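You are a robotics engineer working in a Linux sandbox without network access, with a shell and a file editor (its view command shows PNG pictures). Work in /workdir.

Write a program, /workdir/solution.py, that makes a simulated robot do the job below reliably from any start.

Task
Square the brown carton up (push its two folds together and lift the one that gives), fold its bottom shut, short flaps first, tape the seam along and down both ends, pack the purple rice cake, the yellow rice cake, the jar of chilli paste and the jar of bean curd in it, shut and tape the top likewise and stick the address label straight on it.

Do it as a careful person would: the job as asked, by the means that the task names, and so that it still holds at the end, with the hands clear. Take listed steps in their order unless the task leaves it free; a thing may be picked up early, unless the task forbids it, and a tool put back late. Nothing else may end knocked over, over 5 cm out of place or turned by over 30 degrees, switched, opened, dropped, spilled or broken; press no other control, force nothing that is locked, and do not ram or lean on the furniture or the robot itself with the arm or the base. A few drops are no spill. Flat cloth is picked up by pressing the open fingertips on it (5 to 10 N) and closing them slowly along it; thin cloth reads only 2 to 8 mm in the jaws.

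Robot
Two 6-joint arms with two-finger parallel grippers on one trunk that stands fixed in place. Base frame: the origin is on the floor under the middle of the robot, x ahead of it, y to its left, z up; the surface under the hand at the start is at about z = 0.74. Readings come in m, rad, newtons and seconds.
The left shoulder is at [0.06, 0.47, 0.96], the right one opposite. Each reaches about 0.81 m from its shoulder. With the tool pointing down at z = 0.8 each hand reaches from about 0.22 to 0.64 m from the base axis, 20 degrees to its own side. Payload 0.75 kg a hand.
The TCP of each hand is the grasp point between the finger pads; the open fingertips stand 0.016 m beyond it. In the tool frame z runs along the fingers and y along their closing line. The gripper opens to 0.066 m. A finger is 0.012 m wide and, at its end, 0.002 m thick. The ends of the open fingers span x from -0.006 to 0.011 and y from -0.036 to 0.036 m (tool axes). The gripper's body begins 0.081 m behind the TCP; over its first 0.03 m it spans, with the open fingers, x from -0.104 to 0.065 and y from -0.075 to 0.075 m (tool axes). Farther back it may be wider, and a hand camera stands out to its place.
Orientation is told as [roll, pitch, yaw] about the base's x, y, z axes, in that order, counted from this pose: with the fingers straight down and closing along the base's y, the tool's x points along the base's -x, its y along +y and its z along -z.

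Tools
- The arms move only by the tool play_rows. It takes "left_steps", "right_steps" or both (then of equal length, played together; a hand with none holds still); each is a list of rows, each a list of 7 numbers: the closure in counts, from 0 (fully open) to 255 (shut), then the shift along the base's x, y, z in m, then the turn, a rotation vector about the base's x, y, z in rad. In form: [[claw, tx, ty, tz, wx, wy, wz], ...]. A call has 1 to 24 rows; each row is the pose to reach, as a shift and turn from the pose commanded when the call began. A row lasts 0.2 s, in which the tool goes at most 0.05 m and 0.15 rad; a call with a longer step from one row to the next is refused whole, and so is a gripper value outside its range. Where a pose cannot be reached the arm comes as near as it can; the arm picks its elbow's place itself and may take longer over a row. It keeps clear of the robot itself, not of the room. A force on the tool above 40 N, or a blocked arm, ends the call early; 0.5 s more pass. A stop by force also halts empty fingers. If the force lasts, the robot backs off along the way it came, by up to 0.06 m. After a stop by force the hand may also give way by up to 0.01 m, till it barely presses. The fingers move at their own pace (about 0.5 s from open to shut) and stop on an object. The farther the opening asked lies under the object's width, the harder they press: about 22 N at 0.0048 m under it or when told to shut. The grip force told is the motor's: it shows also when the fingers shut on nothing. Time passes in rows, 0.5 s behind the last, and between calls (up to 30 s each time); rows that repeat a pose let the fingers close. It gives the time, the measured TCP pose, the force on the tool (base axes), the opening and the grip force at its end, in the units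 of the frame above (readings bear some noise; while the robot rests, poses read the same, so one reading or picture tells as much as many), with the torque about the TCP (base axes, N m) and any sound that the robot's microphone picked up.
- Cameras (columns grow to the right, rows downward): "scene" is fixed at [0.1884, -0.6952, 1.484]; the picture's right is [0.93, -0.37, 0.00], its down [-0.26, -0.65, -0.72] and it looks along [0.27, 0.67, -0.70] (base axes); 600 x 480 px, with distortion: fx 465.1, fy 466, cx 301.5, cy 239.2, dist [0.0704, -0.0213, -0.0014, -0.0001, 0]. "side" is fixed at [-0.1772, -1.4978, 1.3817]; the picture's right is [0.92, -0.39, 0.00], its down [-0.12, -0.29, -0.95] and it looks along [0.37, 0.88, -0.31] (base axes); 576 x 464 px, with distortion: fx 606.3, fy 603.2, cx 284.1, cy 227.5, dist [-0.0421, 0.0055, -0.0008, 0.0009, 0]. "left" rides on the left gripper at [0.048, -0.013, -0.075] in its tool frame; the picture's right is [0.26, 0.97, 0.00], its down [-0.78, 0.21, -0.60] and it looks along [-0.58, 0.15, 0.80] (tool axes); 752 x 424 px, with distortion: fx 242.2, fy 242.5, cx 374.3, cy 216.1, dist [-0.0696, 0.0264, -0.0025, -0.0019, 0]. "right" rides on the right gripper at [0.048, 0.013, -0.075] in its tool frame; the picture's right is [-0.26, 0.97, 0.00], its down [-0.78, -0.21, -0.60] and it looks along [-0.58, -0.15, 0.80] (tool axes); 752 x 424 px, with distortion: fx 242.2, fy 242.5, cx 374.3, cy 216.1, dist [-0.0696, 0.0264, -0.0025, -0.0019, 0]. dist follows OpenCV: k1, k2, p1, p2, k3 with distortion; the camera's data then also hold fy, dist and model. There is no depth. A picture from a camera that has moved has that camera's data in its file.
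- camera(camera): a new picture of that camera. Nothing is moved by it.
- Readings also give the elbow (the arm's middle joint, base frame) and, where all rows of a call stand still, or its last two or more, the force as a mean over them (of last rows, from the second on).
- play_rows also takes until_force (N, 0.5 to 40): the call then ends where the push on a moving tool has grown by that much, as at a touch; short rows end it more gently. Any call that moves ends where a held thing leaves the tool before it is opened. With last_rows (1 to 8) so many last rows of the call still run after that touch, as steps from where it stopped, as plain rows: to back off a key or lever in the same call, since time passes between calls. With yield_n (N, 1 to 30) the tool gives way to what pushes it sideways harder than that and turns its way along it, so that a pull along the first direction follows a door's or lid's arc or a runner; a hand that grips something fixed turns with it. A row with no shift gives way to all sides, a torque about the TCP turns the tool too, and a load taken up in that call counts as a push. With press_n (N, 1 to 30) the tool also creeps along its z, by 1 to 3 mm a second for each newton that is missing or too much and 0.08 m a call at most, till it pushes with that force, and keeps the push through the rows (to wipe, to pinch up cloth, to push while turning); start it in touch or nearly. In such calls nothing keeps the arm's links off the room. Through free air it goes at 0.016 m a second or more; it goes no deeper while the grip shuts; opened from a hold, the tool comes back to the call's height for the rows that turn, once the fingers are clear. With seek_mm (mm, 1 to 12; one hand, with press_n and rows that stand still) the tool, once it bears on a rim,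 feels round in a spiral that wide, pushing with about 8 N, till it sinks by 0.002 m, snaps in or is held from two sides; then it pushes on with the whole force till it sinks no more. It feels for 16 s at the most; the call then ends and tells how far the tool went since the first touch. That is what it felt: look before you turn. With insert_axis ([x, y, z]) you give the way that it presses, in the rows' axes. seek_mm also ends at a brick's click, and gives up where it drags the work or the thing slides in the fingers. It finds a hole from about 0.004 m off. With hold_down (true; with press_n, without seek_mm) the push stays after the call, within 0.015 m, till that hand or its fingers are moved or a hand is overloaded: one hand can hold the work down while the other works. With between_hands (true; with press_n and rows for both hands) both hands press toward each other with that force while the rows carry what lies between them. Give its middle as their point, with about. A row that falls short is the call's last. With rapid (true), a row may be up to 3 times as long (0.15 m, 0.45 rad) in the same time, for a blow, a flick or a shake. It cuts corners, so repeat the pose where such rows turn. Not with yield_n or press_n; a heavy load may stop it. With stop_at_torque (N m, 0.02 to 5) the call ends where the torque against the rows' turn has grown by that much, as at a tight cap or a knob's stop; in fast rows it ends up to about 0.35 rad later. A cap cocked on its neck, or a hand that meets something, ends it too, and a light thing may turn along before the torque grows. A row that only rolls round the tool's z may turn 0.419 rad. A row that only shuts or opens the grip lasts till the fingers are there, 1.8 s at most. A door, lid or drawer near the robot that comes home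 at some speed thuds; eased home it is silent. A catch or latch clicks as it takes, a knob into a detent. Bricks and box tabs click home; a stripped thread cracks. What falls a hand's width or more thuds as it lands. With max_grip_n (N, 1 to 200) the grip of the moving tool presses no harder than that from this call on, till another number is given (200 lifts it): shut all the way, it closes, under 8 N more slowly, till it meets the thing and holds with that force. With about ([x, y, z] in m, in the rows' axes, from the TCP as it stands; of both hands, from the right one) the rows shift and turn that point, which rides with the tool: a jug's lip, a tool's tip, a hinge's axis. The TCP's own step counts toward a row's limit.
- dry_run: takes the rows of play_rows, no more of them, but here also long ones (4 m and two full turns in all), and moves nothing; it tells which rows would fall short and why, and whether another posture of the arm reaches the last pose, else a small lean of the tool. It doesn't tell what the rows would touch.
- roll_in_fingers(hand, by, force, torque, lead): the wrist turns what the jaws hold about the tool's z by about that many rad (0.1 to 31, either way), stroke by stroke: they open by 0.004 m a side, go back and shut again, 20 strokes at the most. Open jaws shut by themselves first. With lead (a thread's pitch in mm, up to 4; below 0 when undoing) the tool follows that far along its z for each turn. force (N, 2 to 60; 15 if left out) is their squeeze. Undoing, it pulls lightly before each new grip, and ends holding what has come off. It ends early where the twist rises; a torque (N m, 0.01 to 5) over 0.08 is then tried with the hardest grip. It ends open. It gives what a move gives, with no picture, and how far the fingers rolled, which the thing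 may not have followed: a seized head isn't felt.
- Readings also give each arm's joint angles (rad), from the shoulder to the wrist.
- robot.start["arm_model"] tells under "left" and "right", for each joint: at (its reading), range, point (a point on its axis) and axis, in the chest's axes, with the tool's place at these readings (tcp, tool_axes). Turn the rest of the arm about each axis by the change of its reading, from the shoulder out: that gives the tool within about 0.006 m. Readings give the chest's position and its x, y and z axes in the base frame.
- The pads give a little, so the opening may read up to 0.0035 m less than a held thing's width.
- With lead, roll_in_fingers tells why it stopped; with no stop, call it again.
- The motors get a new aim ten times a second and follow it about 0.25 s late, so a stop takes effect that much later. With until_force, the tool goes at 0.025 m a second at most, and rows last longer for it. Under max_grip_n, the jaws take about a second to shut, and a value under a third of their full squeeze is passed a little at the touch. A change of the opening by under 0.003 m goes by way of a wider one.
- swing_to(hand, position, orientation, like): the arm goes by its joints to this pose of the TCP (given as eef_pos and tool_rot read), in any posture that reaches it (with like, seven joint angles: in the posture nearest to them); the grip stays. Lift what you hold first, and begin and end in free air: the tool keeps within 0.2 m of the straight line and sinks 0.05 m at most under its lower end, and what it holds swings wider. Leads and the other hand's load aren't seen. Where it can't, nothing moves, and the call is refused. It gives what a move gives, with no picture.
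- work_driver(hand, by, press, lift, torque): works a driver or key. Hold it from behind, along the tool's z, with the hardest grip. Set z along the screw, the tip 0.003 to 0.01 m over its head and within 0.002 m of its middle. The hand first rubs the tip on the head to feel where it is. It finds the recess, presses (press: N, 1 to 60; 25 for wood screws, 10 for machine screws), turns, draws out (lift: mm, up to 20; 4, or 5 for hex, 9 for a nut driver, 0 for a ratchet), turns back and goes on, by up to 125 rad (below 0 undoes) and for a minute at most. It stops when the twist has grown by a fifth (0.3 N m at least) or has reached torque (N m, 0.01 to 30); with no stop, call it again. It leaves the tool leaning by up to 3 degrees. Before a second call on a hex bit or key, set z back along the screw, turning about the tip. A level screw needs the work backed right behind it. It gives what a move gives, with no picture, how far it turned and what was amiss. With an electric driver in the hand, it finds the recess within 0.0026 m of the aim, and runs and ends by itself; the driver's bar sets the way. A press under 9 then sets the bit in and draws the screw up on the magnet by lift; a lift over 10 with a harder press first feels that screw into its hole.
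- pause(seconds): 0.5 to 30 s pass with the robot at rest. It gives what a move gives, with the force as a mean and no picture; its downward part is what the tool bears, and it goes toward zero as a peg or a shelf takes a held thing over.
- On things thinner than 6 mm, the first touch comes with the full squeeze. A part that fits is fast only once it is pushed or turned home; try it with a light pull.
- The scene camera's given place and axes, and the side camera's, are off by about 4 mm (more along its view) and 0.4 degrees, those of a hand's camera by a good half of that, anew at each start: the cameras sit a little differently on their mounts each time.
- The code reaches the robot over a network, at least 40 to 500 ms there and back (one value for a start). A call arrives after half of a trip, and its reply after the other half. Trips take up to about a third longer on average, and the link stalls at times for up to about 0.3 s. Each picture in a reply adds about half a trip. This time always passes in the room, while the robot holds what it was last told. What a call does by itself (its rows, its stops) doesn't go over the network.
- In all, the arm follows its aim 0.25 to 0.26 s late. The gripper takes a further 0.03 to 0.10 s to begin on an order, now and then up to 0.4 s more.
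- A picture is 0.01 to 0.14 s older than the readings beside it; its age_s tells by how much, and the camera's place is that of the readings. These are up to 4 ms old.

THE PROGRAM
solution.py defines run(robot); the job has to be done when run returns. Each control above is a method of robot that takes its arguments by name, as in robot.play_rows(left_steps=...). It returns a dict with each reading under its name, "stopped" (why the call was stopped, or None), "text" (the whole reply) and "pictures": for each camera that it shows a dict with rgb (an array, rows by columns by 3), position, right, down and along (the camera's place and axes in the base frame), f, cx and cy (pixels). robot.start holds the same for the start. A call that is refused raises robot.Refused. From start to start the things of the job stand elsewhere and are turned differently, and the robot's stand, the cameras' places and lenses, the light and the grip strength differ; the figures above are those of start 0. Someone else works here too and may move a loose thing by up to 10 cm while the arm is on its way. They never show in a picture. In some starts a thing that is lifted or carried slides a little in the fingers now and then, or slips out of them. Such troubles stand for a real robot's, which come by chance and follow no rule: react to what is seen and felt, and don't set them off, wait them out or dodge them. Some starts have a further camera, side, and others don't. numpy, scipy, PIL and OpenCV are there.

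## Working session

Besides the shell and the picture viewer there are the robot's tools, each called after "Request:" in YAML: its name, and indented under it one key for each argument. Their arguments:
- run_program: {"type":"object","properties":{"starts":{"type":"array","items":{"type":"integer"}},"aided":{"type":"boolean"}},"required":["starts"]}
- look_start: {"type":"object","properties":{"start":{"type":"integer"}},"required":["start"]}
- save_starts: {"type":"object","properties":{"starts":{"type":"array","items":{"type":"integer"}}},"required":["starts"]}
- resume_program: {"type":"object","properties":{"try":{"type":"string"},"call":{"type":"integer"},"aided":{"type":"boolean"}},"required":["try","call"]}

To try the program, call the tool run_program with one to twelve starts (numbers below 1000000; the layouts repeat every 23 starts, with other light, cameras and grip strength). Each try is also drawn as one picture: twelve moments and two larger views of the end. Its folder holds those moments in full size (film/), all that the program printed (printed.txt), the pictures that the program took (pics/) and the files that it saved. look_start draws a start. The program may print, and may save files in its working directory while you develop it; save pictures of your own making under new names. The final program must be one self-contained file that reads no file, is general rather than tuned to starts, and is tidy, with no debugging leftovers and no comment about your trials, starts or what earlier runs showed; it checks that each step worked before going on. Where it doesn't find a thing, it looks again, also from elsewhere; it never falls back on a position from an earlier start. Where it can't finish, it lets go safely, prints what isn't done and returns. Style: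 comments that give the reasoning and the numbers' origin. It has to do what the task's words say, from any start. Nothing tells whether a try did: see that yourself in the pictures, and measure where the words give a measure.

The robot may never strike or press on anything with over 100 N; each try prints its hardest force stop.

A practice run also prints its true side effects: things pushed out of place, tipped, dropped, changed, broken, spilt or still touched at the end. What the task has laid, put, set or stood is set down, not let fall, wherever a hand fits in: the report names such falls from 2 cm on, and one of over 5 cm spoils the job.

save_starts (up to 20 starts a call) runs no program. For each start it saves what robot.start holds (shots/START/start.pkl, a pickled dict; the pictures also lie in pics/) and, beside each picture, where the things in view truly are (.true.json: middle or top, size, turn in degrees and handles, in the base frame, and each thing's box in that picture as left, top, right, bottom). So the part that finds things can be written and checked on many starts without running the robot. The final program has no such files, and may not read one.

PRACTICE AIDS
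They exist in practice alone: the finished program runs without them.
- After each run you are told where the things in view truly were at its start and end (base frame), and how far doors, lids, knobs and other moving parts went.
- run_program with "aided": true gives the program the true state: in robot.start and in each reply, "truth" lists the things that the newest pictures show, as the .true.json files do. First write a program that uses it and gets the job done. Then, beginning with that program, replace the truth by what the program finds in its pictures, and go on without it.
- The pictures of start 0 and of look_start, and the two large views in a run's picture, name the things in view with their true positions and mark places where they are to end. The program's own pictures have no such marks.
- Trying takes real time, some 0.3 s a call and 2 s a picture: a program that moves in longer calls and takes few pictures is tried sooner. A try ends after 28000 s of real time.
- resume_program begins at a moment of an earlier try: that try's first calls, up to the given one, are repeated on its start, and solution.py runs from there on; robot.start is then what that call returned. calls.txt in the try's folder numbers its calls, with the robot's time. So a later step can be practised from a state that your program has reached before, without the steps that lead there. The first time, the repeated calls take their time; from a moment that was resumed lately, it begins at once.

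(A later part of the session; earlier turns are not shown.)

```bash
cd /workdir; ls; wc -l src/*.py dev/*; cat solution.py; cat dev/dry.py; cat dev/dryall.sh; cat dev/watch.py; cat dev/stages.py; cat dev/harness.py
```

```text
dev
old
pics
runs
shots
solution.py
src
start0
summ.py
    240 src/core.py
    269 src/eyes.py
    161 src/fold.py
    162 src/goods.py
     44 src/job.py
     92 src/label.py
    147 src/motion.py
     69 src/pack.py
    204 src/room.py
    178 src/sight.py
    193 src/square.py
    224 src/tape.py
      0 dev/__pycache__
     21 dev/cam.py
     25 dev/chroma.py
     13 dev/crop.py
     63 dev/dbg.py
     84 dev/dry.py
      2 dev/dryall.sh
      6 dev/ed.py
     59 dev/exp_tape_top.py
     25 dev/fitarm.py
     26 dev/flip3.py
     16 dev/flipik.py
     31 dev/handerr.py
    129 dev/harness.py
     53 dev/kin.py
      4 dev/last.sh
      1 dev/layout_0.pkl
      2 dev/layout_1.pkl
      4 dev/layout_10.pkl
      1 dev/layout_11.pkl
      1 dev/layout_12.pkl
      2 dev/layout_13.pkl
      3 dev/layout_14.pkl
      1 dev/layout_15.pkl
      4 dev/layout_16.pkl
      1 dev/layout_17.pkl
      1 dev/layout_18.pkl
      0 dev/layout_19.pkl
      1 dev/layout_2.pkl
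      1 dev/layout_20.pkl
      0 dev/layout_21.pkl
      1 dev/layout_22.pkl
      3 dev/layout_3.pkl
      0 dev/layout_4.pkl
      1 dev/layout_5.pkl
      1 dev/layout_6.pkl
      2 dev/layout_7.pkl
      1 dev/layout_8.pkl
      2 dev/layout_9.pkl
     24 dev/layouts.py
    131 dev/lib.py
     18 dev/m.py
     37 dev/margins.py
     11 dev/orthos.py
     19 dev/overlay.py
      2 dev/pr.sh
     10 dev/res.sh
      1 dev/resume.txt
     18 dev/show.py
      4 dev/stages.py
     37 dev/steps.py
     24 dev/stroke.py
     12 dev/t_flat.py
     25 dev/t_survey.py
      0 dev/tail.py
     23 dev/topview.py
      3 dev/tr.sh
     15 dev/truth.py
     30 dev/vis.py
     21 dev/watch.py
   3039 total
import sys; sys.path.insert(0,'/workdir/dev')
from watch import *
def run(robot):
    watch()
    run_stages(robot,STAGES,Worker)
#!/usr/bin/env python3
"""kinematic dry run of all stages on the layouts: reach and clearance from everything but the carton"""
import sys,os,pickle,traceback,collections; sys.path[:0]=['/workdir/dev','/workdir/src']
from stages import *
import harness, square, tape, vis, t_survey
from truth import things
def layout(s):
    f='/workdir/dev/layout_%d.pkl'%s
    if os.path.exists(f): return pickle.load(open(f,'rb'))
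    V=vis.start_views(s); T=things(s); views=[V[k] for k in ('scene','left','right')]; P={}; others=[]
    for th in things_of_the_job():
        t=t_survey.true_place(T,th.name)
        if t is None:
            p=th.search(views,flat_shape(Place(*P['flat carton']))+others if th.name=='leaflet' else [])
            t=None if p is None else th.fit(views,p).values if th.colours else p.values
        P[th.name]=t
        if t is not None: others+=th.shape(Place(*t))
    green=blobs(grow(np.any([v.sample(v.shows(GREEN),GRID,False) for v in views],axis=0),-2),1000)
    P['table']=ConvexHull(GRID[np.any(green,axis=0)][:,:2]).equations
    pickle.dump(P,open(f,'wb')); return P
class Fake:
    def __init__(s,n): s.start=pickle.load(open('/workdir/shots/%d/start.pkl'%n,'rb')); s.t=0
    def play_rows(s,**k): s.t+=0.8+0.2*len(k.get('left_steps') or k.get('right_steps')); return dict(stopped=None,text='')
    def pause(s,seconds): s.t+=seconds
JOLT=float(os.environ.get('JOLT',0)); RNG=np.random.default_rng()
class Dry(Worker):
    def read(w,r): pass
    def move(w,paths,**k):
        paths=listed(paths); fr=[f.name for f in traceback.extract_stack() if f.filename.startswith('/workdir/src') and 'motion' not in f.filename and f.name[0]!='<']
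        for a,ways in paths.items():
            for way in ways:
                q=a.nearest(way.p,way.R,a.q_goal)
                if q is None: continue
                for name in w.room.faces:
                    if name in('carton','flat carton') or (fr[-1],name) in (('take_gun','tape gun'),('put_gun_back','tape gun')) or fr[-1] in('pick','set_aside') and name in w.busy: continue
                    r=copy.copy(w.room); r.faces={name:w.room.faces[name]}
                    p,R,places,_=a.fk(q); fin=FINGER_BALLS+vec(0,(way.gap if way.gap is not None else a.gap)/2,0,0); balls=np.vstack([HAND_BALLS,fin,fin*vec(1,-1,1,1),a.carried])
                    d=(r.distance(p+balls[:,:3]@R.T)-balls[:,3]).min(); key=(fr[-1],a.name[0],name.split()[-1] if 'rice' not in name else name[:6]); w.worst[key]=min(w.worst.get(key,1),d)
        ok=Robot.move(w,paths,**k)
        for a in paths:
            a.p,a.R,a.q=a.goal.p,a.goal.R,a.q_goal; a.width=max(a.gap,0.05 if a is w.left else 0.022)
        return ok
    def bear(w,ways,reach): w.move(ways); return dict.fromkeys(ways,0.0)
    def touch(w,directions,reach,**k):
        w.move({a:a.goal.moved(d*0.008) for a,d in directions.items()}); return []
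    def view(w,*a): return None
    def look(w,*a): return []
    def find(w,thing,*a): w.busy=[thing.name]; return True
    def fit_carton(w,views,shape,guess,spread,trusted=None):
        guess=vec(*guess); guess[:3]+=JOLT*RNG.choice([-1,1],3)*vec(0.009,0.009,4.5)*(not np.allclose(guess[:3],getattr(w,'last',0))); w.last=guess[:3].copy()
        f=Fit(shape,guess,spread,[]); w.room.put('carton',f.parts); return f
route=Room.route
def logged(room,arm,way,*a,**k):
    r=route(room,arm,way,*a,**k)
    if room.miss>0.012: NOTES.append('route %s %s %d'%([f.name for f in traceback.extract_stack() if f.filename.startswith('/workdir/src') and 'motion' not in f.filename and f.name[0]!='<'][-1],arm.name[0],room.miss*1e3))
    return r
Room.route=logged
ptl=square.part_the_layers
def part(w,rise):
    try: ptl(w,rise)
    except Failed as e:
        if 'did not part' not in str(e): raise RuntimeError(e)
    f=w.flat.place; w.move({w.left:w.left.goal.moved(f.at(-0.205)-w.left.goal.at)}); return None,f.at(0.205,0,0.006)
square.part_the_layers=part
tape.Stroke.align=lambda s,w:0
bs=tape.bare_spots
def bare(w):
    o=tape.outlines_of; tape.outlines_of=lambda *a,**k:[]
    try: return bs(w)
    finally: tape.outlines_of=o
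tape.bare_spots=bare
import goods
def counted(w,thing,f=goods.move_aside): f(w,thing)
goods.move_aside=counted; import pack as packmod; sys.modules['pack'].move_aside=counted
if __name__=='__main__':
  for s in [int(a) for a in sys.argv[1:]] or range(23):
    P=layout(s); w=Dry(Fake(s)); w.worst={}; w.busy=[]; w.table=P['table']; NOTES=[]
    for k,t in w.things.items():
        if P[k] is not None: w.note(t,Place(*P[k]))
    for name,f in STAGES[1:]:
        try: f(w)
        except Exception as e:
            NOTES.append('FAILED %s %r %s'%(name,e,['%s:%d'%(os.path.basename(f.filename)[:-3],f.lineno) for f in traceback.extract_tb(e.__traceback__)][1:4])); break
    print(s,'t=%.0f'%w.robot.t,'flat %.2f'%w.plan.flat.centre[1],'pack %.3f'%w.plan.packing.centre[1],*NOTES,'|',*['%s/%s/%s %d'%(*k,d*1e3) for k,d in w.worst.items() if d<-0.005],flush=True)
#!/bin/bash
cd /workdir; (python3 dev/dry.py 0 1 2 3 4 5 6 7 8 9 10 > /tmp/d1.txt 2>&1 &  python3 dev/dry.py 11 12 13 14 15 16 17 18 19 20 21 22 > /tmp/d2.txt 2>&1; wait); cat /tmp/d1.txt /tmp/d2.txt | cut -c1-${1:-420}
"""extra logging against the truth"""
from stages import *
import tape, harness
def watch(stroke=True):
    al=tape.Stroke.align
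    def align(s,w):
        before=w.right.point(s.roller); r=al(s,w); t=true_roller(w)
        loc=lambda p: w.carton.place.local(p)-Z*w.carton.rim
        trace('align moved',mm(loc(w.right.point(s.roller))-loc(before)),'left over',t and mm(t[0]-loc(w.right.point(s.roller)))); return r
    tape.Stroke.align=align
    bs=tape.bare_spots
    def bare(w):
        b=bs(w); (log if b else trace)('bare',[mm(x) for x in b]); return b
    tape.bare_spots=bare
    mv=Robot.move
    def watched(w,paths,**k):
        r=mv(w,paths,**k); c=caller()
        if stroke and c.startswith('lay_') and w.right in listed(paths) and w.right.goal.push.any() and k.get('step')!=0.006 or stroke and c.startswith('lay_near') and w.right.goal.push.any():
            w.look(); t=true_roller(w); trace('   true',c,t and (mm(t[0]),t[1].round()))
        return r
    Robot.move=watched
from harness import *
from job import *
STAGES=[('survey',Worker.survey),('clear',clear_the_place),('square',square_up),('stand',stand_on_its_top),('bottom',fold_bottom),('tape1',tape_shut),
        ('over',turn_over),('pack',pack),('top',fold_top),('tape2',tape_shut),('label',stick_label)]
"""development harness: logs against the truth, marks for resuming"""
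import sys, os, pickle, traceback, time
sys.path[:0]=['/workdir/src','/workdir/dev']
from eyes import *
import eyes, motion
np.set_printoptions(precision=3, suppress=True, linewidth=200)
class Tap:
    """wraps the robot: keeps the time and the truth"""
    def __init__(s,robot):
        s._r=robot; s.start=robot.start; s.t=robot.start.get('time',0); s.truth={}; s.fresh={}; s.take(robot.start); s.Refused=getattr(robot,'Refused',Exception); s.calls=0
    def take(s,r):
        for t in r.get('truth') or []: k=t['name'].replace('brown carton ',''); s.truth[k]=t; s.fresh[k]=s.t
    def __getattr__(s,name):
        def call(**k):
            r=getattr(s._r,name)(**k); s.t=r.get('time',s.t); s.take(r); s.calls+=1
            if r.get('stopped'): log('!',caller(),r['stopped'][:200])
            for l in r['text'].split('\n'):
                if 'as far as' in l: trace('!',caller(),l[:120])
            return r
        return call
TAP=None
def mm(e): return ','.join('%d'%round(x*1e3) for x in e)
def trace(*a):
    with open('trace.txt','a') as f: print('%4.0f'%TAP.t,*a,file=f)
def log(*a): print('%4.0f'%TAP.t,*a); trace(*a)
def caller():
    f=[f for f in traceback.extract_stack() if '/src/' in f.filename and 'motion' not in f.filename and f.name[0]!='<'][-1]; return '%s:%d'%(f.name,f.lineno)
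def now(k): return TAP.truth.get(k) if TAP.fresh.get(k,-9)>=TAP.t-0.01 else None
def true_place(name):
    if name=='flat carton':
        t=now('brown carton')
        if not t: return None
        return np.r_[(vec(*t['centre'])+turn(Z,t['yaw'])@X*0.085)[:2],t['yaw']]
    t=now({'tape gun':'red tape gun','label feeder':'address label'}.get(name,name))
    return t and np.r_[t['centre'][:2],t['yaw']+(0 if 'gun' in name else 90)]
def angles(): return ' '.join('%s=%.0f'%(''.join(w[0] for w in k.split()),v['now']) for k,v in sorted(TAP.truth.items()) if 'now' in v and now(k))
def state(w,tag='',to=log,arms=None): to(tag,' | '.join('%s p%s e%s F%s w%.0f'%(a.name[0],','.join('%.1f'%x for x in a.point(a.goal.point)*1e3),mm(-a.behind()),mm(a.force/1e3),a.width*1e3) for a in arms or w.arms))
def save_picture(name,ims,c=3):
    import vis; vis.sheet(ims,c,1,name)
def install():
    find=Worker.find
    def logged_find(w,thing,views,within=None,trusted=None):
        f=find(w,thing,views,within,trusted); t=true_place(thing.name)
        if not f: log('find',thing.name,'NOT FOUND',t)
        else:
            p=thing.place.values
            (log if t is not None and np.linalg.norm(p[:2]-t[:2])>(0.012 if within else 0.035) else trace)('find',thing.name,p.round(2),'' if t is None else 'err %s,%.0f'%(mm(p[:2]-t[:2]),0 if 'jar' in thing.name else wrap(p[2]-t[2],180)),'' if f is True else '%d/%.2f'%(f.support,f.agreement))
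        return f
    Worker.find=logged_find
    fc=Worker.fit_carton
    def logged_fit(w,views,shape,guess,spread,trusted=None):
        try: f=fc(w,views,shape,guess,spread,trusted)
        except Failed: log('carton fit FAILED',guess,now('brown carton'),angles()); raise
        t=now('brown carton'); e=''
        if t:
            P=Place(*f.values[:3]); l=P.local(vec(*t['centre'])); e='true u%d v%d yaw%.0f tilt%d'%(l[0]*1e3,(l[1]-np.sign(l[1])*0.085*(t['tilt']>45))*1e3,wrap(t['yaw']-P.yaw,180),t['tilt'])
        (log if f.agreement<0.75 else trace)('carton',f.values[:2],f.values[2:].round(),'%d/%.2f'%(f.support,f.agreement),e,angles()); return f
    Worker.fit_carton=logged_fit
    move=Robot.move
    def logged_move(w,paths,**k):
        try: return move(w,paths,**k)
        finally: state(w,'#%d %s'%(TAP.calls,caller()),trace,list(listed(paths)))
    Robot.move=logged_move
    init=Failed.__init__
    def logged_init(e,*a):
        init(e,*a)
        if 'cannot reach' not in a[0]: log('(%s) %s'%(caller(),a[0]))
    Failed.__init__=logged_init
    route=Room.route
    def logged_route(room,arm,way,*a,**k):
        r=route(room,arm,way,*a,**k)
        if room.miss>0.012: log('route of',arm.name,'short by %.0f mm'%(room.miss*1e3),'in',[f.name for f in traceback.extract_stack()[-6:-2] if f.name not in('<dictcomp>','travel')][-2:])
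        return r
    Room.route=logged_route
VERBOSE=[True]
def run_stages(robot,stages,make,resume=None,until=None,tries=3):
    """stages: [(name,function)]; resume=(run folder, stage name done)"""
    global TAP
    install(); marks={}
    if resume:
        marks=pickle.load(open('/workdir/%s/marks.pkl'%resume[0],'rb')); t,blob=marks[resume[1]]; w=loads(blob)
        TAP=w.robot=Tap(robot); TAP.t,TAP.calls=t; names=[n for n,_ in stages]; stages=stages[names.index(resume[1])+1:]
    else:
        TAP=Tap(robot); w=make(TAP)
    for name,stage in stages:
        import job
        for k in range(tries):
            try: stage(w); break
            except Exception as e:
                log('FAILED in',name,'' if isinstance(e,Failed) and 'cannot reach' not in str(e) else repr(e),*['%s:%d'%(os.path.basename(f.filename)[:-3],f.lineno) for f in traceback.extract_tb(e.__traceback__) if '/src/' in f.filename and 'motion' not in f.filename]); state(w,to=trace)
                w.look(*w.arms); trace(angles())
                if k==tries-1 or not isinstance(e,Failed): return w
                job.let_go(w)
        if name in('tape1','tape2','label','pack'): w.look(*w.arms)
        trace('done',name); print('%s@%d'%(name,TAP.calls),end=' '); marks[name]=((TAP.t,TAP.calls),dumps(w)); pickle.dump(marks,open('marks.pkl','wb'))
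        if name==until: break
    return w
def dumps(w):
    d=dict(w.__dict__); d.pop('robot'); d['things']={k:t.place for k,t in w.things.items()}
    for k in ('flat','gun','feeder','goods','leaflet'): d.pop(k)
    return pickle.dumps(d)
def dump(name,obj): pickle.dump(obj,open('%s_%d.pkl'%(name,TAP.calls),'wb'))
def loads(blob):
    d=pickle.loads(blob); w=Worker.__new__(Worker); places=d.pop('things'); w.__dict__.update(d)
    w.things={t.name:t for t in things_of_the_job()}
    for k,p in places.items(): w.things[k].place=p
    w.flat,w.gun,*_,w.leaflet,w.feeder=w.things.values(); w.goods=[t for n,t in w.things.items() if 'cake' in n or 'jar' in n]
    return w
def true_gun(w):
    """the gun's true origin and axes from the truth, near to the hand's reading"""
    g=now('red tape gun')
    if not g: return None
    c=vec(*g['centre']); h=vec(*g['handles'][0])-c; G0=w.right.R@frame(lean(X,54),X).T
    def pose(x): return rot(x[:3])@G0@rot(Y*x[3])
    def f(x):
        G=pose(x)
        return np.r_[(G@vec(-0.093,-0.0175,0)-h)/0.0006,(np.degrees(np.arccos(G[2,2]))-g['tilt'])/0.4,wrap(heading(G[:,0])-g['yaw'])*np.hypot(*G[:2,0])/0.4,x[:3]/0.06,x[3]/0.5]
    return c,pose(least_squares(f,np.zeros(4)).x)
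def true_carton(w):
    t=now('brown carton'); P=w.carton.place
    if not t: return None
    l=P.local(vec(*t['centre'])); Q=Place(*t['centre'][:2],P.yaw+wrap(t['yaw']-P.yaw,180))
    return Q.moved(v=-np.sign(l[1])*0.085)
def true_roller(w):
    """roller in the true carton's axes from its rim, and the gun's roll/yaw against the carton"""
    g,P=true_gun(w),true_carton(w)
    if g is None or P is None: return None
    a=g[1][:,2]@P.axes
    return P.local(g[0]+g[1]@ROLLER)-Z*w.carton.rim,np.degrees(np.arcsin(a[[0,2]]))wc: dev/__pycache__: Is a directory
```

```bash
cd /workdir; cat src/core.py src/sight.py
```

```text
import copy
import itertools

import cv2
import numpy as np
from scipy.optimize import least_squares
from scipy.spatial import ConvexHull
from scipy.spatial.transform import Rotation

# ---------------------------------------------------------------- geometry

X, Y, Z = np.eye(3)
DOWN = np.diag([-1.0, 1.0, -1.0])       # the tool's axes at roll = pitch = yaw = 0


def vec(*values):
    return np.array(values, float)


def unit(v):
    return np.asarray(v, float) / np.linalg.norm(v)


def cos_sin(degrees):
    return np.cos(np.radians(degrees)), np.sin(np.radians(degrees))


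def rot(v):
    return cv2.Rodrigues(np.asarray(v, float))[0]


def turn(axis, degrees):
    return rot(unit(axis) * np.radians(degrees))


def rotvec(R):
    return Rotation.from_matrix(R).as_rotvec()


def slerp(R0, R1, t):
    return rot(rotvec(R1 @ R0.T) * t) @ R0


def heading(v):
    return np.degrees(np.arctan2(v[1], v[0]))


def wrap(degrees, period=360):
    return (degrees + period / 2) % period - period / 2


def frame(z, x):
    """Tool axes with the fingers along z and the tool's x as near to x as may be."""
    z = unit(z)
    x = unit(x - z * (x @ z))
    return np.column_stack([x, np.cross(z, x), z])


def lean(toward, degrees):
    """The direction that is tilted from straight down toward a level direction."""
    c, s = cos_sin(degrees)
    return toward * s - Z * c


class Failed(Exception):
    """A step did not work."""


class Slipped(Failed):
    """What a hand held has left it."""


# ---------------------------------------------------------------- the arms

# Link lengths and joint ranges as robot.start["arm_model"] gives them, without its idle third joint.
UPPER_ARM, FOREARM, HAND = vec(0.05955, 0, 0.3), 0.3, 0.1998
JOINT_LOW = vec(-3.054, -1.815, 0.035, -3.054, -1.833, -3.054)
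JOINT_HIGH = vec(3.054, 1.222, 3.107, 3.054, 2.199, 3.054)
# Each joint is a spring (N m/rad) with a dead band from friction (rad), and sags under the weight
# (N) of the hand, the forearm and the upper arm: fitted to the joint readings under known loads.
STIFFNESS = vec(78, 265, 227, 55, 95, 20)
DEAD_BAND = vec(0.0038, 0.0105, 0.0095, 0.0035, 0.0033, 0.005)
LINK_WEIGHTS = vec(2.2, 8.0, 13.0)
REACH = 0.592                          # from the shoulder to the wrist, with the elbow still bent
FINGERTIP = vec(0, 0, 0.016)            # tool frame
FULL_OPENING = 0.066


class Way:
    """Where a hand is to be: the tool point `point` at `at`, pushing with the force `push`."""

    def __init__(self, at, R, point=(0, 0, 0), push=(0, 0, 0), gap=None):
        self.R, self.point, self.push, self.gap = R, vec(*point), vec(*push), gap
        self.p = at - R @ self.point

    @property
    def at(self):
        return self.p + self.R @ self.point

    def moved(self, by=0, push=None, gap=None):
        return Way(self.at + by, self.R, self.point, self.push if push is None else push, gap)

    def toward(self, other, t):
        """The way point at the fraction t; the tool turns about the other's tool point."""
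        start = self.p + self.R @ other.point
        return Way(start + (other.at - start) * t, slerp(self.R, other.R, t), other.point,
                   self.push + (other.push - self.push) * t, other.gap)


def listed(paths):
    """{arm: way point}, {arm: [way points]} or [{arm: way point}, ...] as {arm: [way points]}."""
    if isinstance(paths, list):
        return {arm: [ways[arm] for ways in paths] for arm in paths[0]}
    return {arm: [path] if isinstance(path, Way) else path for arm, path in paths.items()}


class Arm:
    """One arm's readings, its kinematics and what it must be told to stand at a way point."""

    def __init__(self, name, start):
        self.name = name
        self.side = 1.0 if name == "left" else -1.0
        self.shoulder = vec(0.06, 0.47 * self.side, 0.96)
        self.empty()
        self.bias = np.zeros(6)                 # what the spring model misses, learnt on the way
        self.read(start)
        self.gap = FULL_OPENING
        self.rebase()
        # At rest the arm already hangs below its command by the sag.
        self.command = self.fk(self.q + self.sag(self.q, self.goal))[:2]
        self.slack, self.adrift = np.zeros(6), False

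    def carry(self, thing, weight, centre, points):
        """Take note of a load: its weight, its centre and the points that span it, in the tool frame."""
        self.held, self.load, self.carried = thing, (weight, centre), np.column_stack([points, np.zeros(len(points))])

    def empty(self):
        self.carry(None, 0.0, np.zeros(3), np.zeros((0, 3)))

    def read(self, reply):
        self.p = vec(*reply[self.name + "_eef_pos"])
        self.R = Rotation.from_euler("xyz", reply[self.name + "_tool_rot"]).as_matrix() @ DOWN
        self.force = vec(*reply[self.name + "_wrist_force"])
        self.torque = vec(*reply[self.name + "_wrist_torque"])
        self.width = reply[self.name + "_grip_width"]
        joints = np.delete(reply[self.name + "_joint angles"], 2)
        self.q = self.nearest(self.p, self.R, joints, margin=-0.1)
        if self.q is None or np.abs(self.q - joints).max() > 0.05:
            self.q = joints

    def rebase(self):
        """After a stop the command lies near the measured pose; the next free move tells how near."""
        self.command, self.adrift = (self.p, self.R), True
        self.goal, self.q_goal = Way(self.p, self.R), self.q
        self.slack = np.clip(-self.sag(self.q, self.goal), -DEAD_BAND, DEAD_BAND)

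    def point(self, local):
        return self.p + self.R @ local

    def behind(self):
        """By how much the hand has stayed behind its way point."""
        return self.goal.at - self.point(self.goal.point)

    def fk(self, q):
        """TCP, tool axes, the joints' places and the joints' axes."""
        s = -self.side
        R0 = rot(Z * s * q[0])
        R1 = R0 @ rot(Y * q[1])
        R2 = R1 @ rot(Y * q[2])
        R3 = R2 @ rot(Z * s * q[3])
        R = R3 @ rot(Y * q[4]) @ rot(Z * s * q[5])
        elbow = self.shoulder + R1 @ UPPER_ARM
        wrist = elbow + R2[:, 2] * FOREARM
        places = np.array([self.shoulder, self.shoulder, elbow, wrist, wrist, wrist])
        axes = np.array([Z * s, R0[:, 1], R0[:, 1], R2[:, 2] * s, R3[:, 1], R[:, 2] * s])
        return wrist + R[:, 2] * HAND, R, places, axes

    def ik(self, p, R, margin=0.0):
        """The postures (elbow up, wrist bent either way) that reach the pose."""
        s = -self.side
        w = p - R[:, 2] * HAND - self.shoulder
        upper, offset = np.linalg.norm(UPPER_ARM), np.arctan2(UPPER_ARM[0], UPPER_ARM[2])
        c = (w @ w - upper ** 2 - FOREARM ** 2) / (2 * upper * FOREARM)
        if abs(c) > 1:
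            return []
        bend, swing = np.arccos(c), np.arctan2(w[1], w[0])
        q1 = np.arctan2(np.hypot(w[0], w[1]), w[2]) - offset - np.arctan2(
            FOREARM * np.sin(bend), upper + FOREARM * c)
        M = (rot(Z * swing) @ rot(Y * (q1 + bend + offset))).T @ R
        postures = [vec(s * swing, q1, bend + offset, s * np.arctan2(k * M[1, 2], k * M[0, 2]),
                        k * np.arccos(np.clip(M[2, 2], -1, 1)), s * np.arctan2(k * M[2, 1], -k * M[2, 0]))
                    for k in (1, -1)]
        return [q for q in postures if np.all(q > JOINT_LOW + margin) and np.all(q < JOINT_HIGH - margin)]

    def nearest(self, p, R, like, margin=0.0):
        return min(self.ik(p, R, margin), key=lambda q: np.abs(q - like).sum(), default=None)

    def posture(self, way, margin=0.0):
        """The posture with the wrist bent forward, which leaves its joints the most room."""
        for q in self.ik(way.p, way.R, margin):
            if q[4] > 1.5 * margin:
                return q
        raise Failed("the %s hand cannot reach %s" % (self.name, np.round(way.p, 3)))

    def eased(self, way):
        """The way point with the hand leant toward the shoulder, by up to 12 degrees, if the arm is too short."""
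        to_wrist, to_shoulder = way.p - way.R[:, 2] * HAND - way.at, self.shoulder - way.at
        a, b = np.linalg.norm(to_wrist), np.linalg.norm(to_shoulder)
        now, needed = np.degrees(np.arccos(np.clip([to_wrist @ to_shoulder, (a * a + b * b - REACH ** 2) / 2], -a * b, a * b) / (a * b)))
        if now <= needed:
            return way
        return Way(way.at, turn(np.cross(to_wrist, to_shoulder), min(now - needed, 12)) @ way.R, way.point, way.push, way.gap)

    def sag(self, q, way):
        """How far the joints give under the arm's weight, the load and the push."""
        p, R, places, axes = self.fk(q)

        def torques(force, at):
            return np.einsum("ij,ij->i", np.cross(axes, at - places), force[None])

        hand, fore, upper = LINK_WEIGHTS
        moment = torques(Z * hand, p) + torques(way.push, p + R @ way.point)
        moment += torques(Z * self.load[0], p + R @ self.load[1])
        moment[:3] += torques(Z * (fore - hand), places[3])[:3]
        moment[:2] += torques(Z * (upper - fore), places[2])[:2]
        return moment / STIFFNESS

    def plan(self, ways):
        """For each way point its posture, the friction's state and the pose to command."""
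        q, slack, plan = self.q_goal, self.slack, []
        for way in map(self.eased, ways):
            new = self.nearest(way.p, way.R, q)
            # Near a straight wrist joints 4 and 6 may swing against each other; elsewhere a jump
            # means that a joint has run out of its range.
            if new is None or np.abs(new - q).max() > (0.7 if abs(q[4]) > 0.3 else 2.0):
                raise Failed("the %s hand cannot reach %s" % (self.name, np.round(way.p, 3)))
            slack = np.clip(slack + 4 * (new - q), -DEAD_BAND, DEAD_BAND)
            q = new
            plan.append((way, q, slack, self.fk(q + slack + self.bias + self.sag(q, way))[:2]))
        return plan
from core import *

# ---------------------------------------------------------------- pictures

DARK, LIGHT, GREEN, BROWN, CREAM, ORANGE, YELLOW, RED, PURPLE, PRINT = range(10)
# Typical (log red/green, log blue/green) of each surface once the greys are balanced.
SHADES = [(LIGHT, 0, 0), (LIGHT, 0.08, 0.08), (GREEN, -0.23, -0.17), (BROWN, 0.2, -0.25), (BROWN, 0.23, -0.42),
          (CREAM, 0.04, -0.21), (ORANGE, 0.42, -0.55), (ORANGE, 0.39, -0.85), (YELLOW, 0.14, -0.78),
          (YELLOW, 0.19, -1.2), (RED, 0.75, -0.08), (RED, 1.1, -0.2), (PURPLE, 0.33, 0.33), (PRINT, -0.55, -0.45)]


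def chroma(rgb):
    light = np.log(cv2.GaussianBlur(rgb.astype(np.float32), (0, 0), 0.8) + 4)
    return light[..., [0, 2]] - light[..., [1]], light[..., 1]


def colour_cast(rgb):
    """The chroma of the picture's greys: walls, the robot and its fingers."""
    shade, light = chroma(rgb)
    shade, cast = shade[light > 3.6], np.zeros(2)
    for radius in (0.2, 0.12, 0.08):
        cast = np.median(shade[np.linalg.norm(shade - cast, axis=1) < radius], axis=0)
    return cast


def grow(mask, pixels):
    """The mask widened, or with a negative count narrowed, by so many pixels."""
    disc = cv2.getStructuringElement(cv2.MORPH_ELLIPSE, (2 * abs(pixels) + 1,) * 2)
    return (cv2.dilate if pixels > 0 else cv2.erode)(mask.astype(np.uint8), disc) > 0


def blobs(mask, least):
    """The mask's connected pieces of at least so many pixels, the largest first."""
    count, labels, stats, _ = cv2.connectedComponentsWithStats(mask.astype(np.uint8))
    return [labels == k for k in 1 + np.argsort(-stats[1:, 4]) if stats[k, 4] >= least]


class View:
    """A picture with its camera and the colour class of each pixel."""

    def __init__(self, picture, cast, arm=None):
        self.rgb, self.mount = picture["rgb"], arm or "scene"
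        self.position = vec(*picture["position"])
        self.axes = np.array([picture["right"], picture["down"], picture["along"]], float)
        self.lens = vec([picture["f"], 0, picture["cx"]], [0, picture.get("fy", picture["f"]), picture["cy"]], [0, 0, 1])
        self.dist = vec(*picture.get("dist", (0,) * 5))
        self.f = picture["f"]
        self.pivot = arm.p if arm else self.position
        shade, self.light = chroma(self.rgb)
        self.shade = shade - cast.astype(np.float32)
        gaps = [(self.shade[..., 0] - a) ** 2 + (self.shade[..., 1] - b) ** 2 for _, a, b in SHADES]
        self.colour = np.array([name for name, _, _ in SHADES])[np.argmin(gaps, axis=0)]
        self.colour[(self.light < 3.1) & (self.colour != RED) | (self.light < 4.5) & (self.colour == LIGHT)] = DARK

    def shows(self, *colours):
        return np.isin(self.colour, colours)

    def rays(self, pixels):
        flat = cv2.undistortPoints(np.array(pixels, float).reshape(-1, 1, 2), self.lens, self.dist)[:, 0]
        rays = np.column_stack([flat, np.ones(len(flat))]) @ self.axes
        return rays / np.linalg.norm(rays, axis=1, keepdims=True)

    def on_level(self, pixels, z):
        rays = self.rays(pixels)
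        return self.position + rays * ((z - self.position[2]) / np.minimum(rays[:, 2], -1e-3))[:, None]

    def project(self, points):
        """The pixels of the points; those behind the camera or far to its side land outside the picture."""
        local = (np.reshape(points, (-1, 3)) - self.position) @ self.axes.T
        x, y = (local[:, :2] / np.maximum(local[:, 2:], 1e-6)).T
        r2 = np.minimum(x * x + y * y, 4.0)
        k1, k2, p1, p2, _ = self.dist
        scale = 1 + k1 * r2 + k2 * r2 * r2
        flat = np.column_stack([x * scale + 2 * p1 * x * y + p2 * (r2 + 2 * x * x),
                                y * scale + 2 * p2 * x * y + p1 * (r2 + 2 * y * y)])
        return np.where(r2[:, None] < 4.0, flat * np.diag(self.lens)[:2] + self.lens[:2, 2], -1e4)

    def sample(self, image, points, outside=0):
        """The image's values at the points."""
        x, y = np.round(self.project(points)).astype(int).T
        inside = (x >= 0) & (y >= 0) & (x < image.shape[1]) & (y < image.shape[0])
        values = np.full((len(x), *image.shape[2:]), outside, image.dtype)
        values[inside] = image[y[inside], x[inside]]
        return values.reshape(np.shape(points)[:-1] + image.shape[2:])

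    def corrected(self, error):
        """The same picture with its camera turned about the pivot and shifted."""
        view, R = copy.copy(self), rot(error[:3])
        view.position, view.axes = self.pivot + error[3:] + R @ (self.position - self.pivot), self.axes @ R.T
        return view

    def outside(self, parts, rays):
        """By how many pixels each ray passes outside the convex parts; negative inside."""
        distance = np.full(len(rays), np.inf)
        for points in parts:
            faces = ConvexHull(np.vstack([points - self.position, np.zeros(3)])).equations
            sides = faces[np.abs(faces[:, 3]) < 1e-9, :3]
            if len(sides):
                distance = np.minimum(distance, (rays @ sides.T).max(axis=1))
        return np.minimum(distance, 1) * self.f

    def silhouette(self, parts, margin=0):
        """The pixels that the parts cover, widened by a margin in pixels."""
        height, width = self.colour.shape
        grid = np.stack(np.meshgrid(np.arange(1.5, width, 4), np.arange(1.5, height, 4)), axis=-1)
        distance = self.outside(parts, self.rays(grid)).reshape(grid.shape[:2])
        return cv2.resize(distance, None, fx=4, fy=4)[:height, :width] < margin

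    def outline(self, mask, behind=(GREEN,), count=240):
        """Pixels along the mask's border, and which of them border on what can only lie behind the thing."""
        to_mask, to_ground = (cv2.distanceTransform((~region).astype(np.uint8), cv2.DIST_L2, 5)
                              for region in (mask, grow(grow(self.shows(*behind) & ~mask, -1), 1)))
        # Blur leaves a fringe of mixed colour; the true edge runs along its middle.
        fringe = to_mask + to_ground < 6.5
        contours, _ = cv2.findContours((mask | fringe & (to_mask < to_ground)).astype(np.uint8),
                                       cv2.RETR_EXTERNAL, cv2.CHAIN_APPROX_NONE)
        pixels = np.vstack([contour[:, 0] for contour in contours] + [np.zeros((0, 2), int)])
        pixels = pixels[::len(pixels) // count + 1]
        return self, pixels, to_ground[pixels[:, 1], pixels[:, 0]] < 3.5


class Fit:
    """A model laid over its outlines in one or more pictures.

    shape(*values) gives the model as convex point sets. The values begin at `guess` and are expected
    within `spread` of it. Each camera's pose error is an unknown too, within what the task states;
    the result is told as the `trusted` arm's readings would tell it. Pictures that an earlier fit
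    has `aligned` are taken as they are."""

    def __init__(self, shape, guess, spread, outlines, trusted=None, aligned=False):
        outlines = [outline for outline in outlines if len(outline[1]) > 8]
        mounts = list(dict.fromkeys(view.mount for view, _, _ in outlines))
        scales = np.reshape([[0.05] * 3 + [0.0005 if mount is trusted else 0.006] * 2 + [0.004] if isinstance(mount, Arm)
                             else [0.005] * 6 for mount in mounts], (-1, 6)) * (0.02 if aligned else 1)
        rays = [view.rays(pixels) for view, pixels, _ in outlines]
        owner = [mounts.index(view.mount) for view, _, _ in outlines]
        sure = np.concatenate([outline[2] for outline in outlines] + [np.zeros(0, bool)])
        guess, spread, size = vec(*guess), vec(*spread), len(guess)
        own = np.repeat(owner, [len(ray) for ray in rays])[:, None] == np.arange(len(mounts))

        def misses(x, nudge=0):
            """How far outside the model each border pixel lies; as such it is half a pixel inside."""
            parts, errors = shape(*(guess + x[:size] * spread)), (x[size:].reshape(-1, 6) + nudge) * scales
            return np.concatenate([view.corrected(errors[k]).outside(parts, ray @ rot(errors[k, :3]).T) + 0.6
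                                   for (view, _, _), ray, k in zip(outlines, rays, owner)] + [np.zeros(0)])

        # Gauss-Newton steps in units of the spreads, with ever less weight on pixels that lie far off.
        x, unknowns = np.zeros(size + scales.size), np.eye(size + scales.size)
        gap = misses(x)
        for tolerance in (16, 12, 8, 6, 4, 3, 2, 1.5, 1.5, 1.5) if outlines else ():
            by_value = np.array([misses(x + 0.01 * nudge) - gap for nudge in unknowns[:size]]).T
            by_error = np.array([misses(x, 0.01 * nudge) - gap for nudge in np.eye(6)]).T
            slopes = np.hstack([by_value, (own[:, :, None] * by_error[:, None]).reshape(len(gap), -1)]) / 0.01
            # A border on what may hide the thing only has to lie within it.
            weights = 0.36 * (sure | (gap > 0)) / (tolerance ** 2 + gap ** 2)
            x = x - np.linalg.solve(slopes.T * weights @ slopes + unknowns, slopes.T * weights @ gap + x)
            gap = misses(x)
        self.values = guess + x[:size] * spread
        self.parts = shape(*self.values)
        self.errors = dict(zip(mounts, x[size:].reshape(-1, 6) * scales))
        self.support = int((np.abs(gap[sure]) < 2.5).sum())
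        self.agreement = self.support / max((sure | (gap > 2.5)).sum(), 1)

    def corrected(self, view):
        return view.corrected(self.errors.get(view.mount, np.zeros(6)))


# ---------------------------------------------------------------- shapes

def box(centre, axes, size):
    signs = np.array(list(itertools.product((-0.5, 0.5), repeat=3)))
    return centre + (signs * size) @ np.transpose(axes)


def drum(centre, axes, rings):
    """A round body about the third axis, from its (height, radius) rings."""
    c, s = cos_sin(np.arange(0, 360, 15))
    return centre + np.vstack([np.column_stack([c * r, s * r, 0 * c + h]) for h, r in rings]) @ np.transpose(axes)
```

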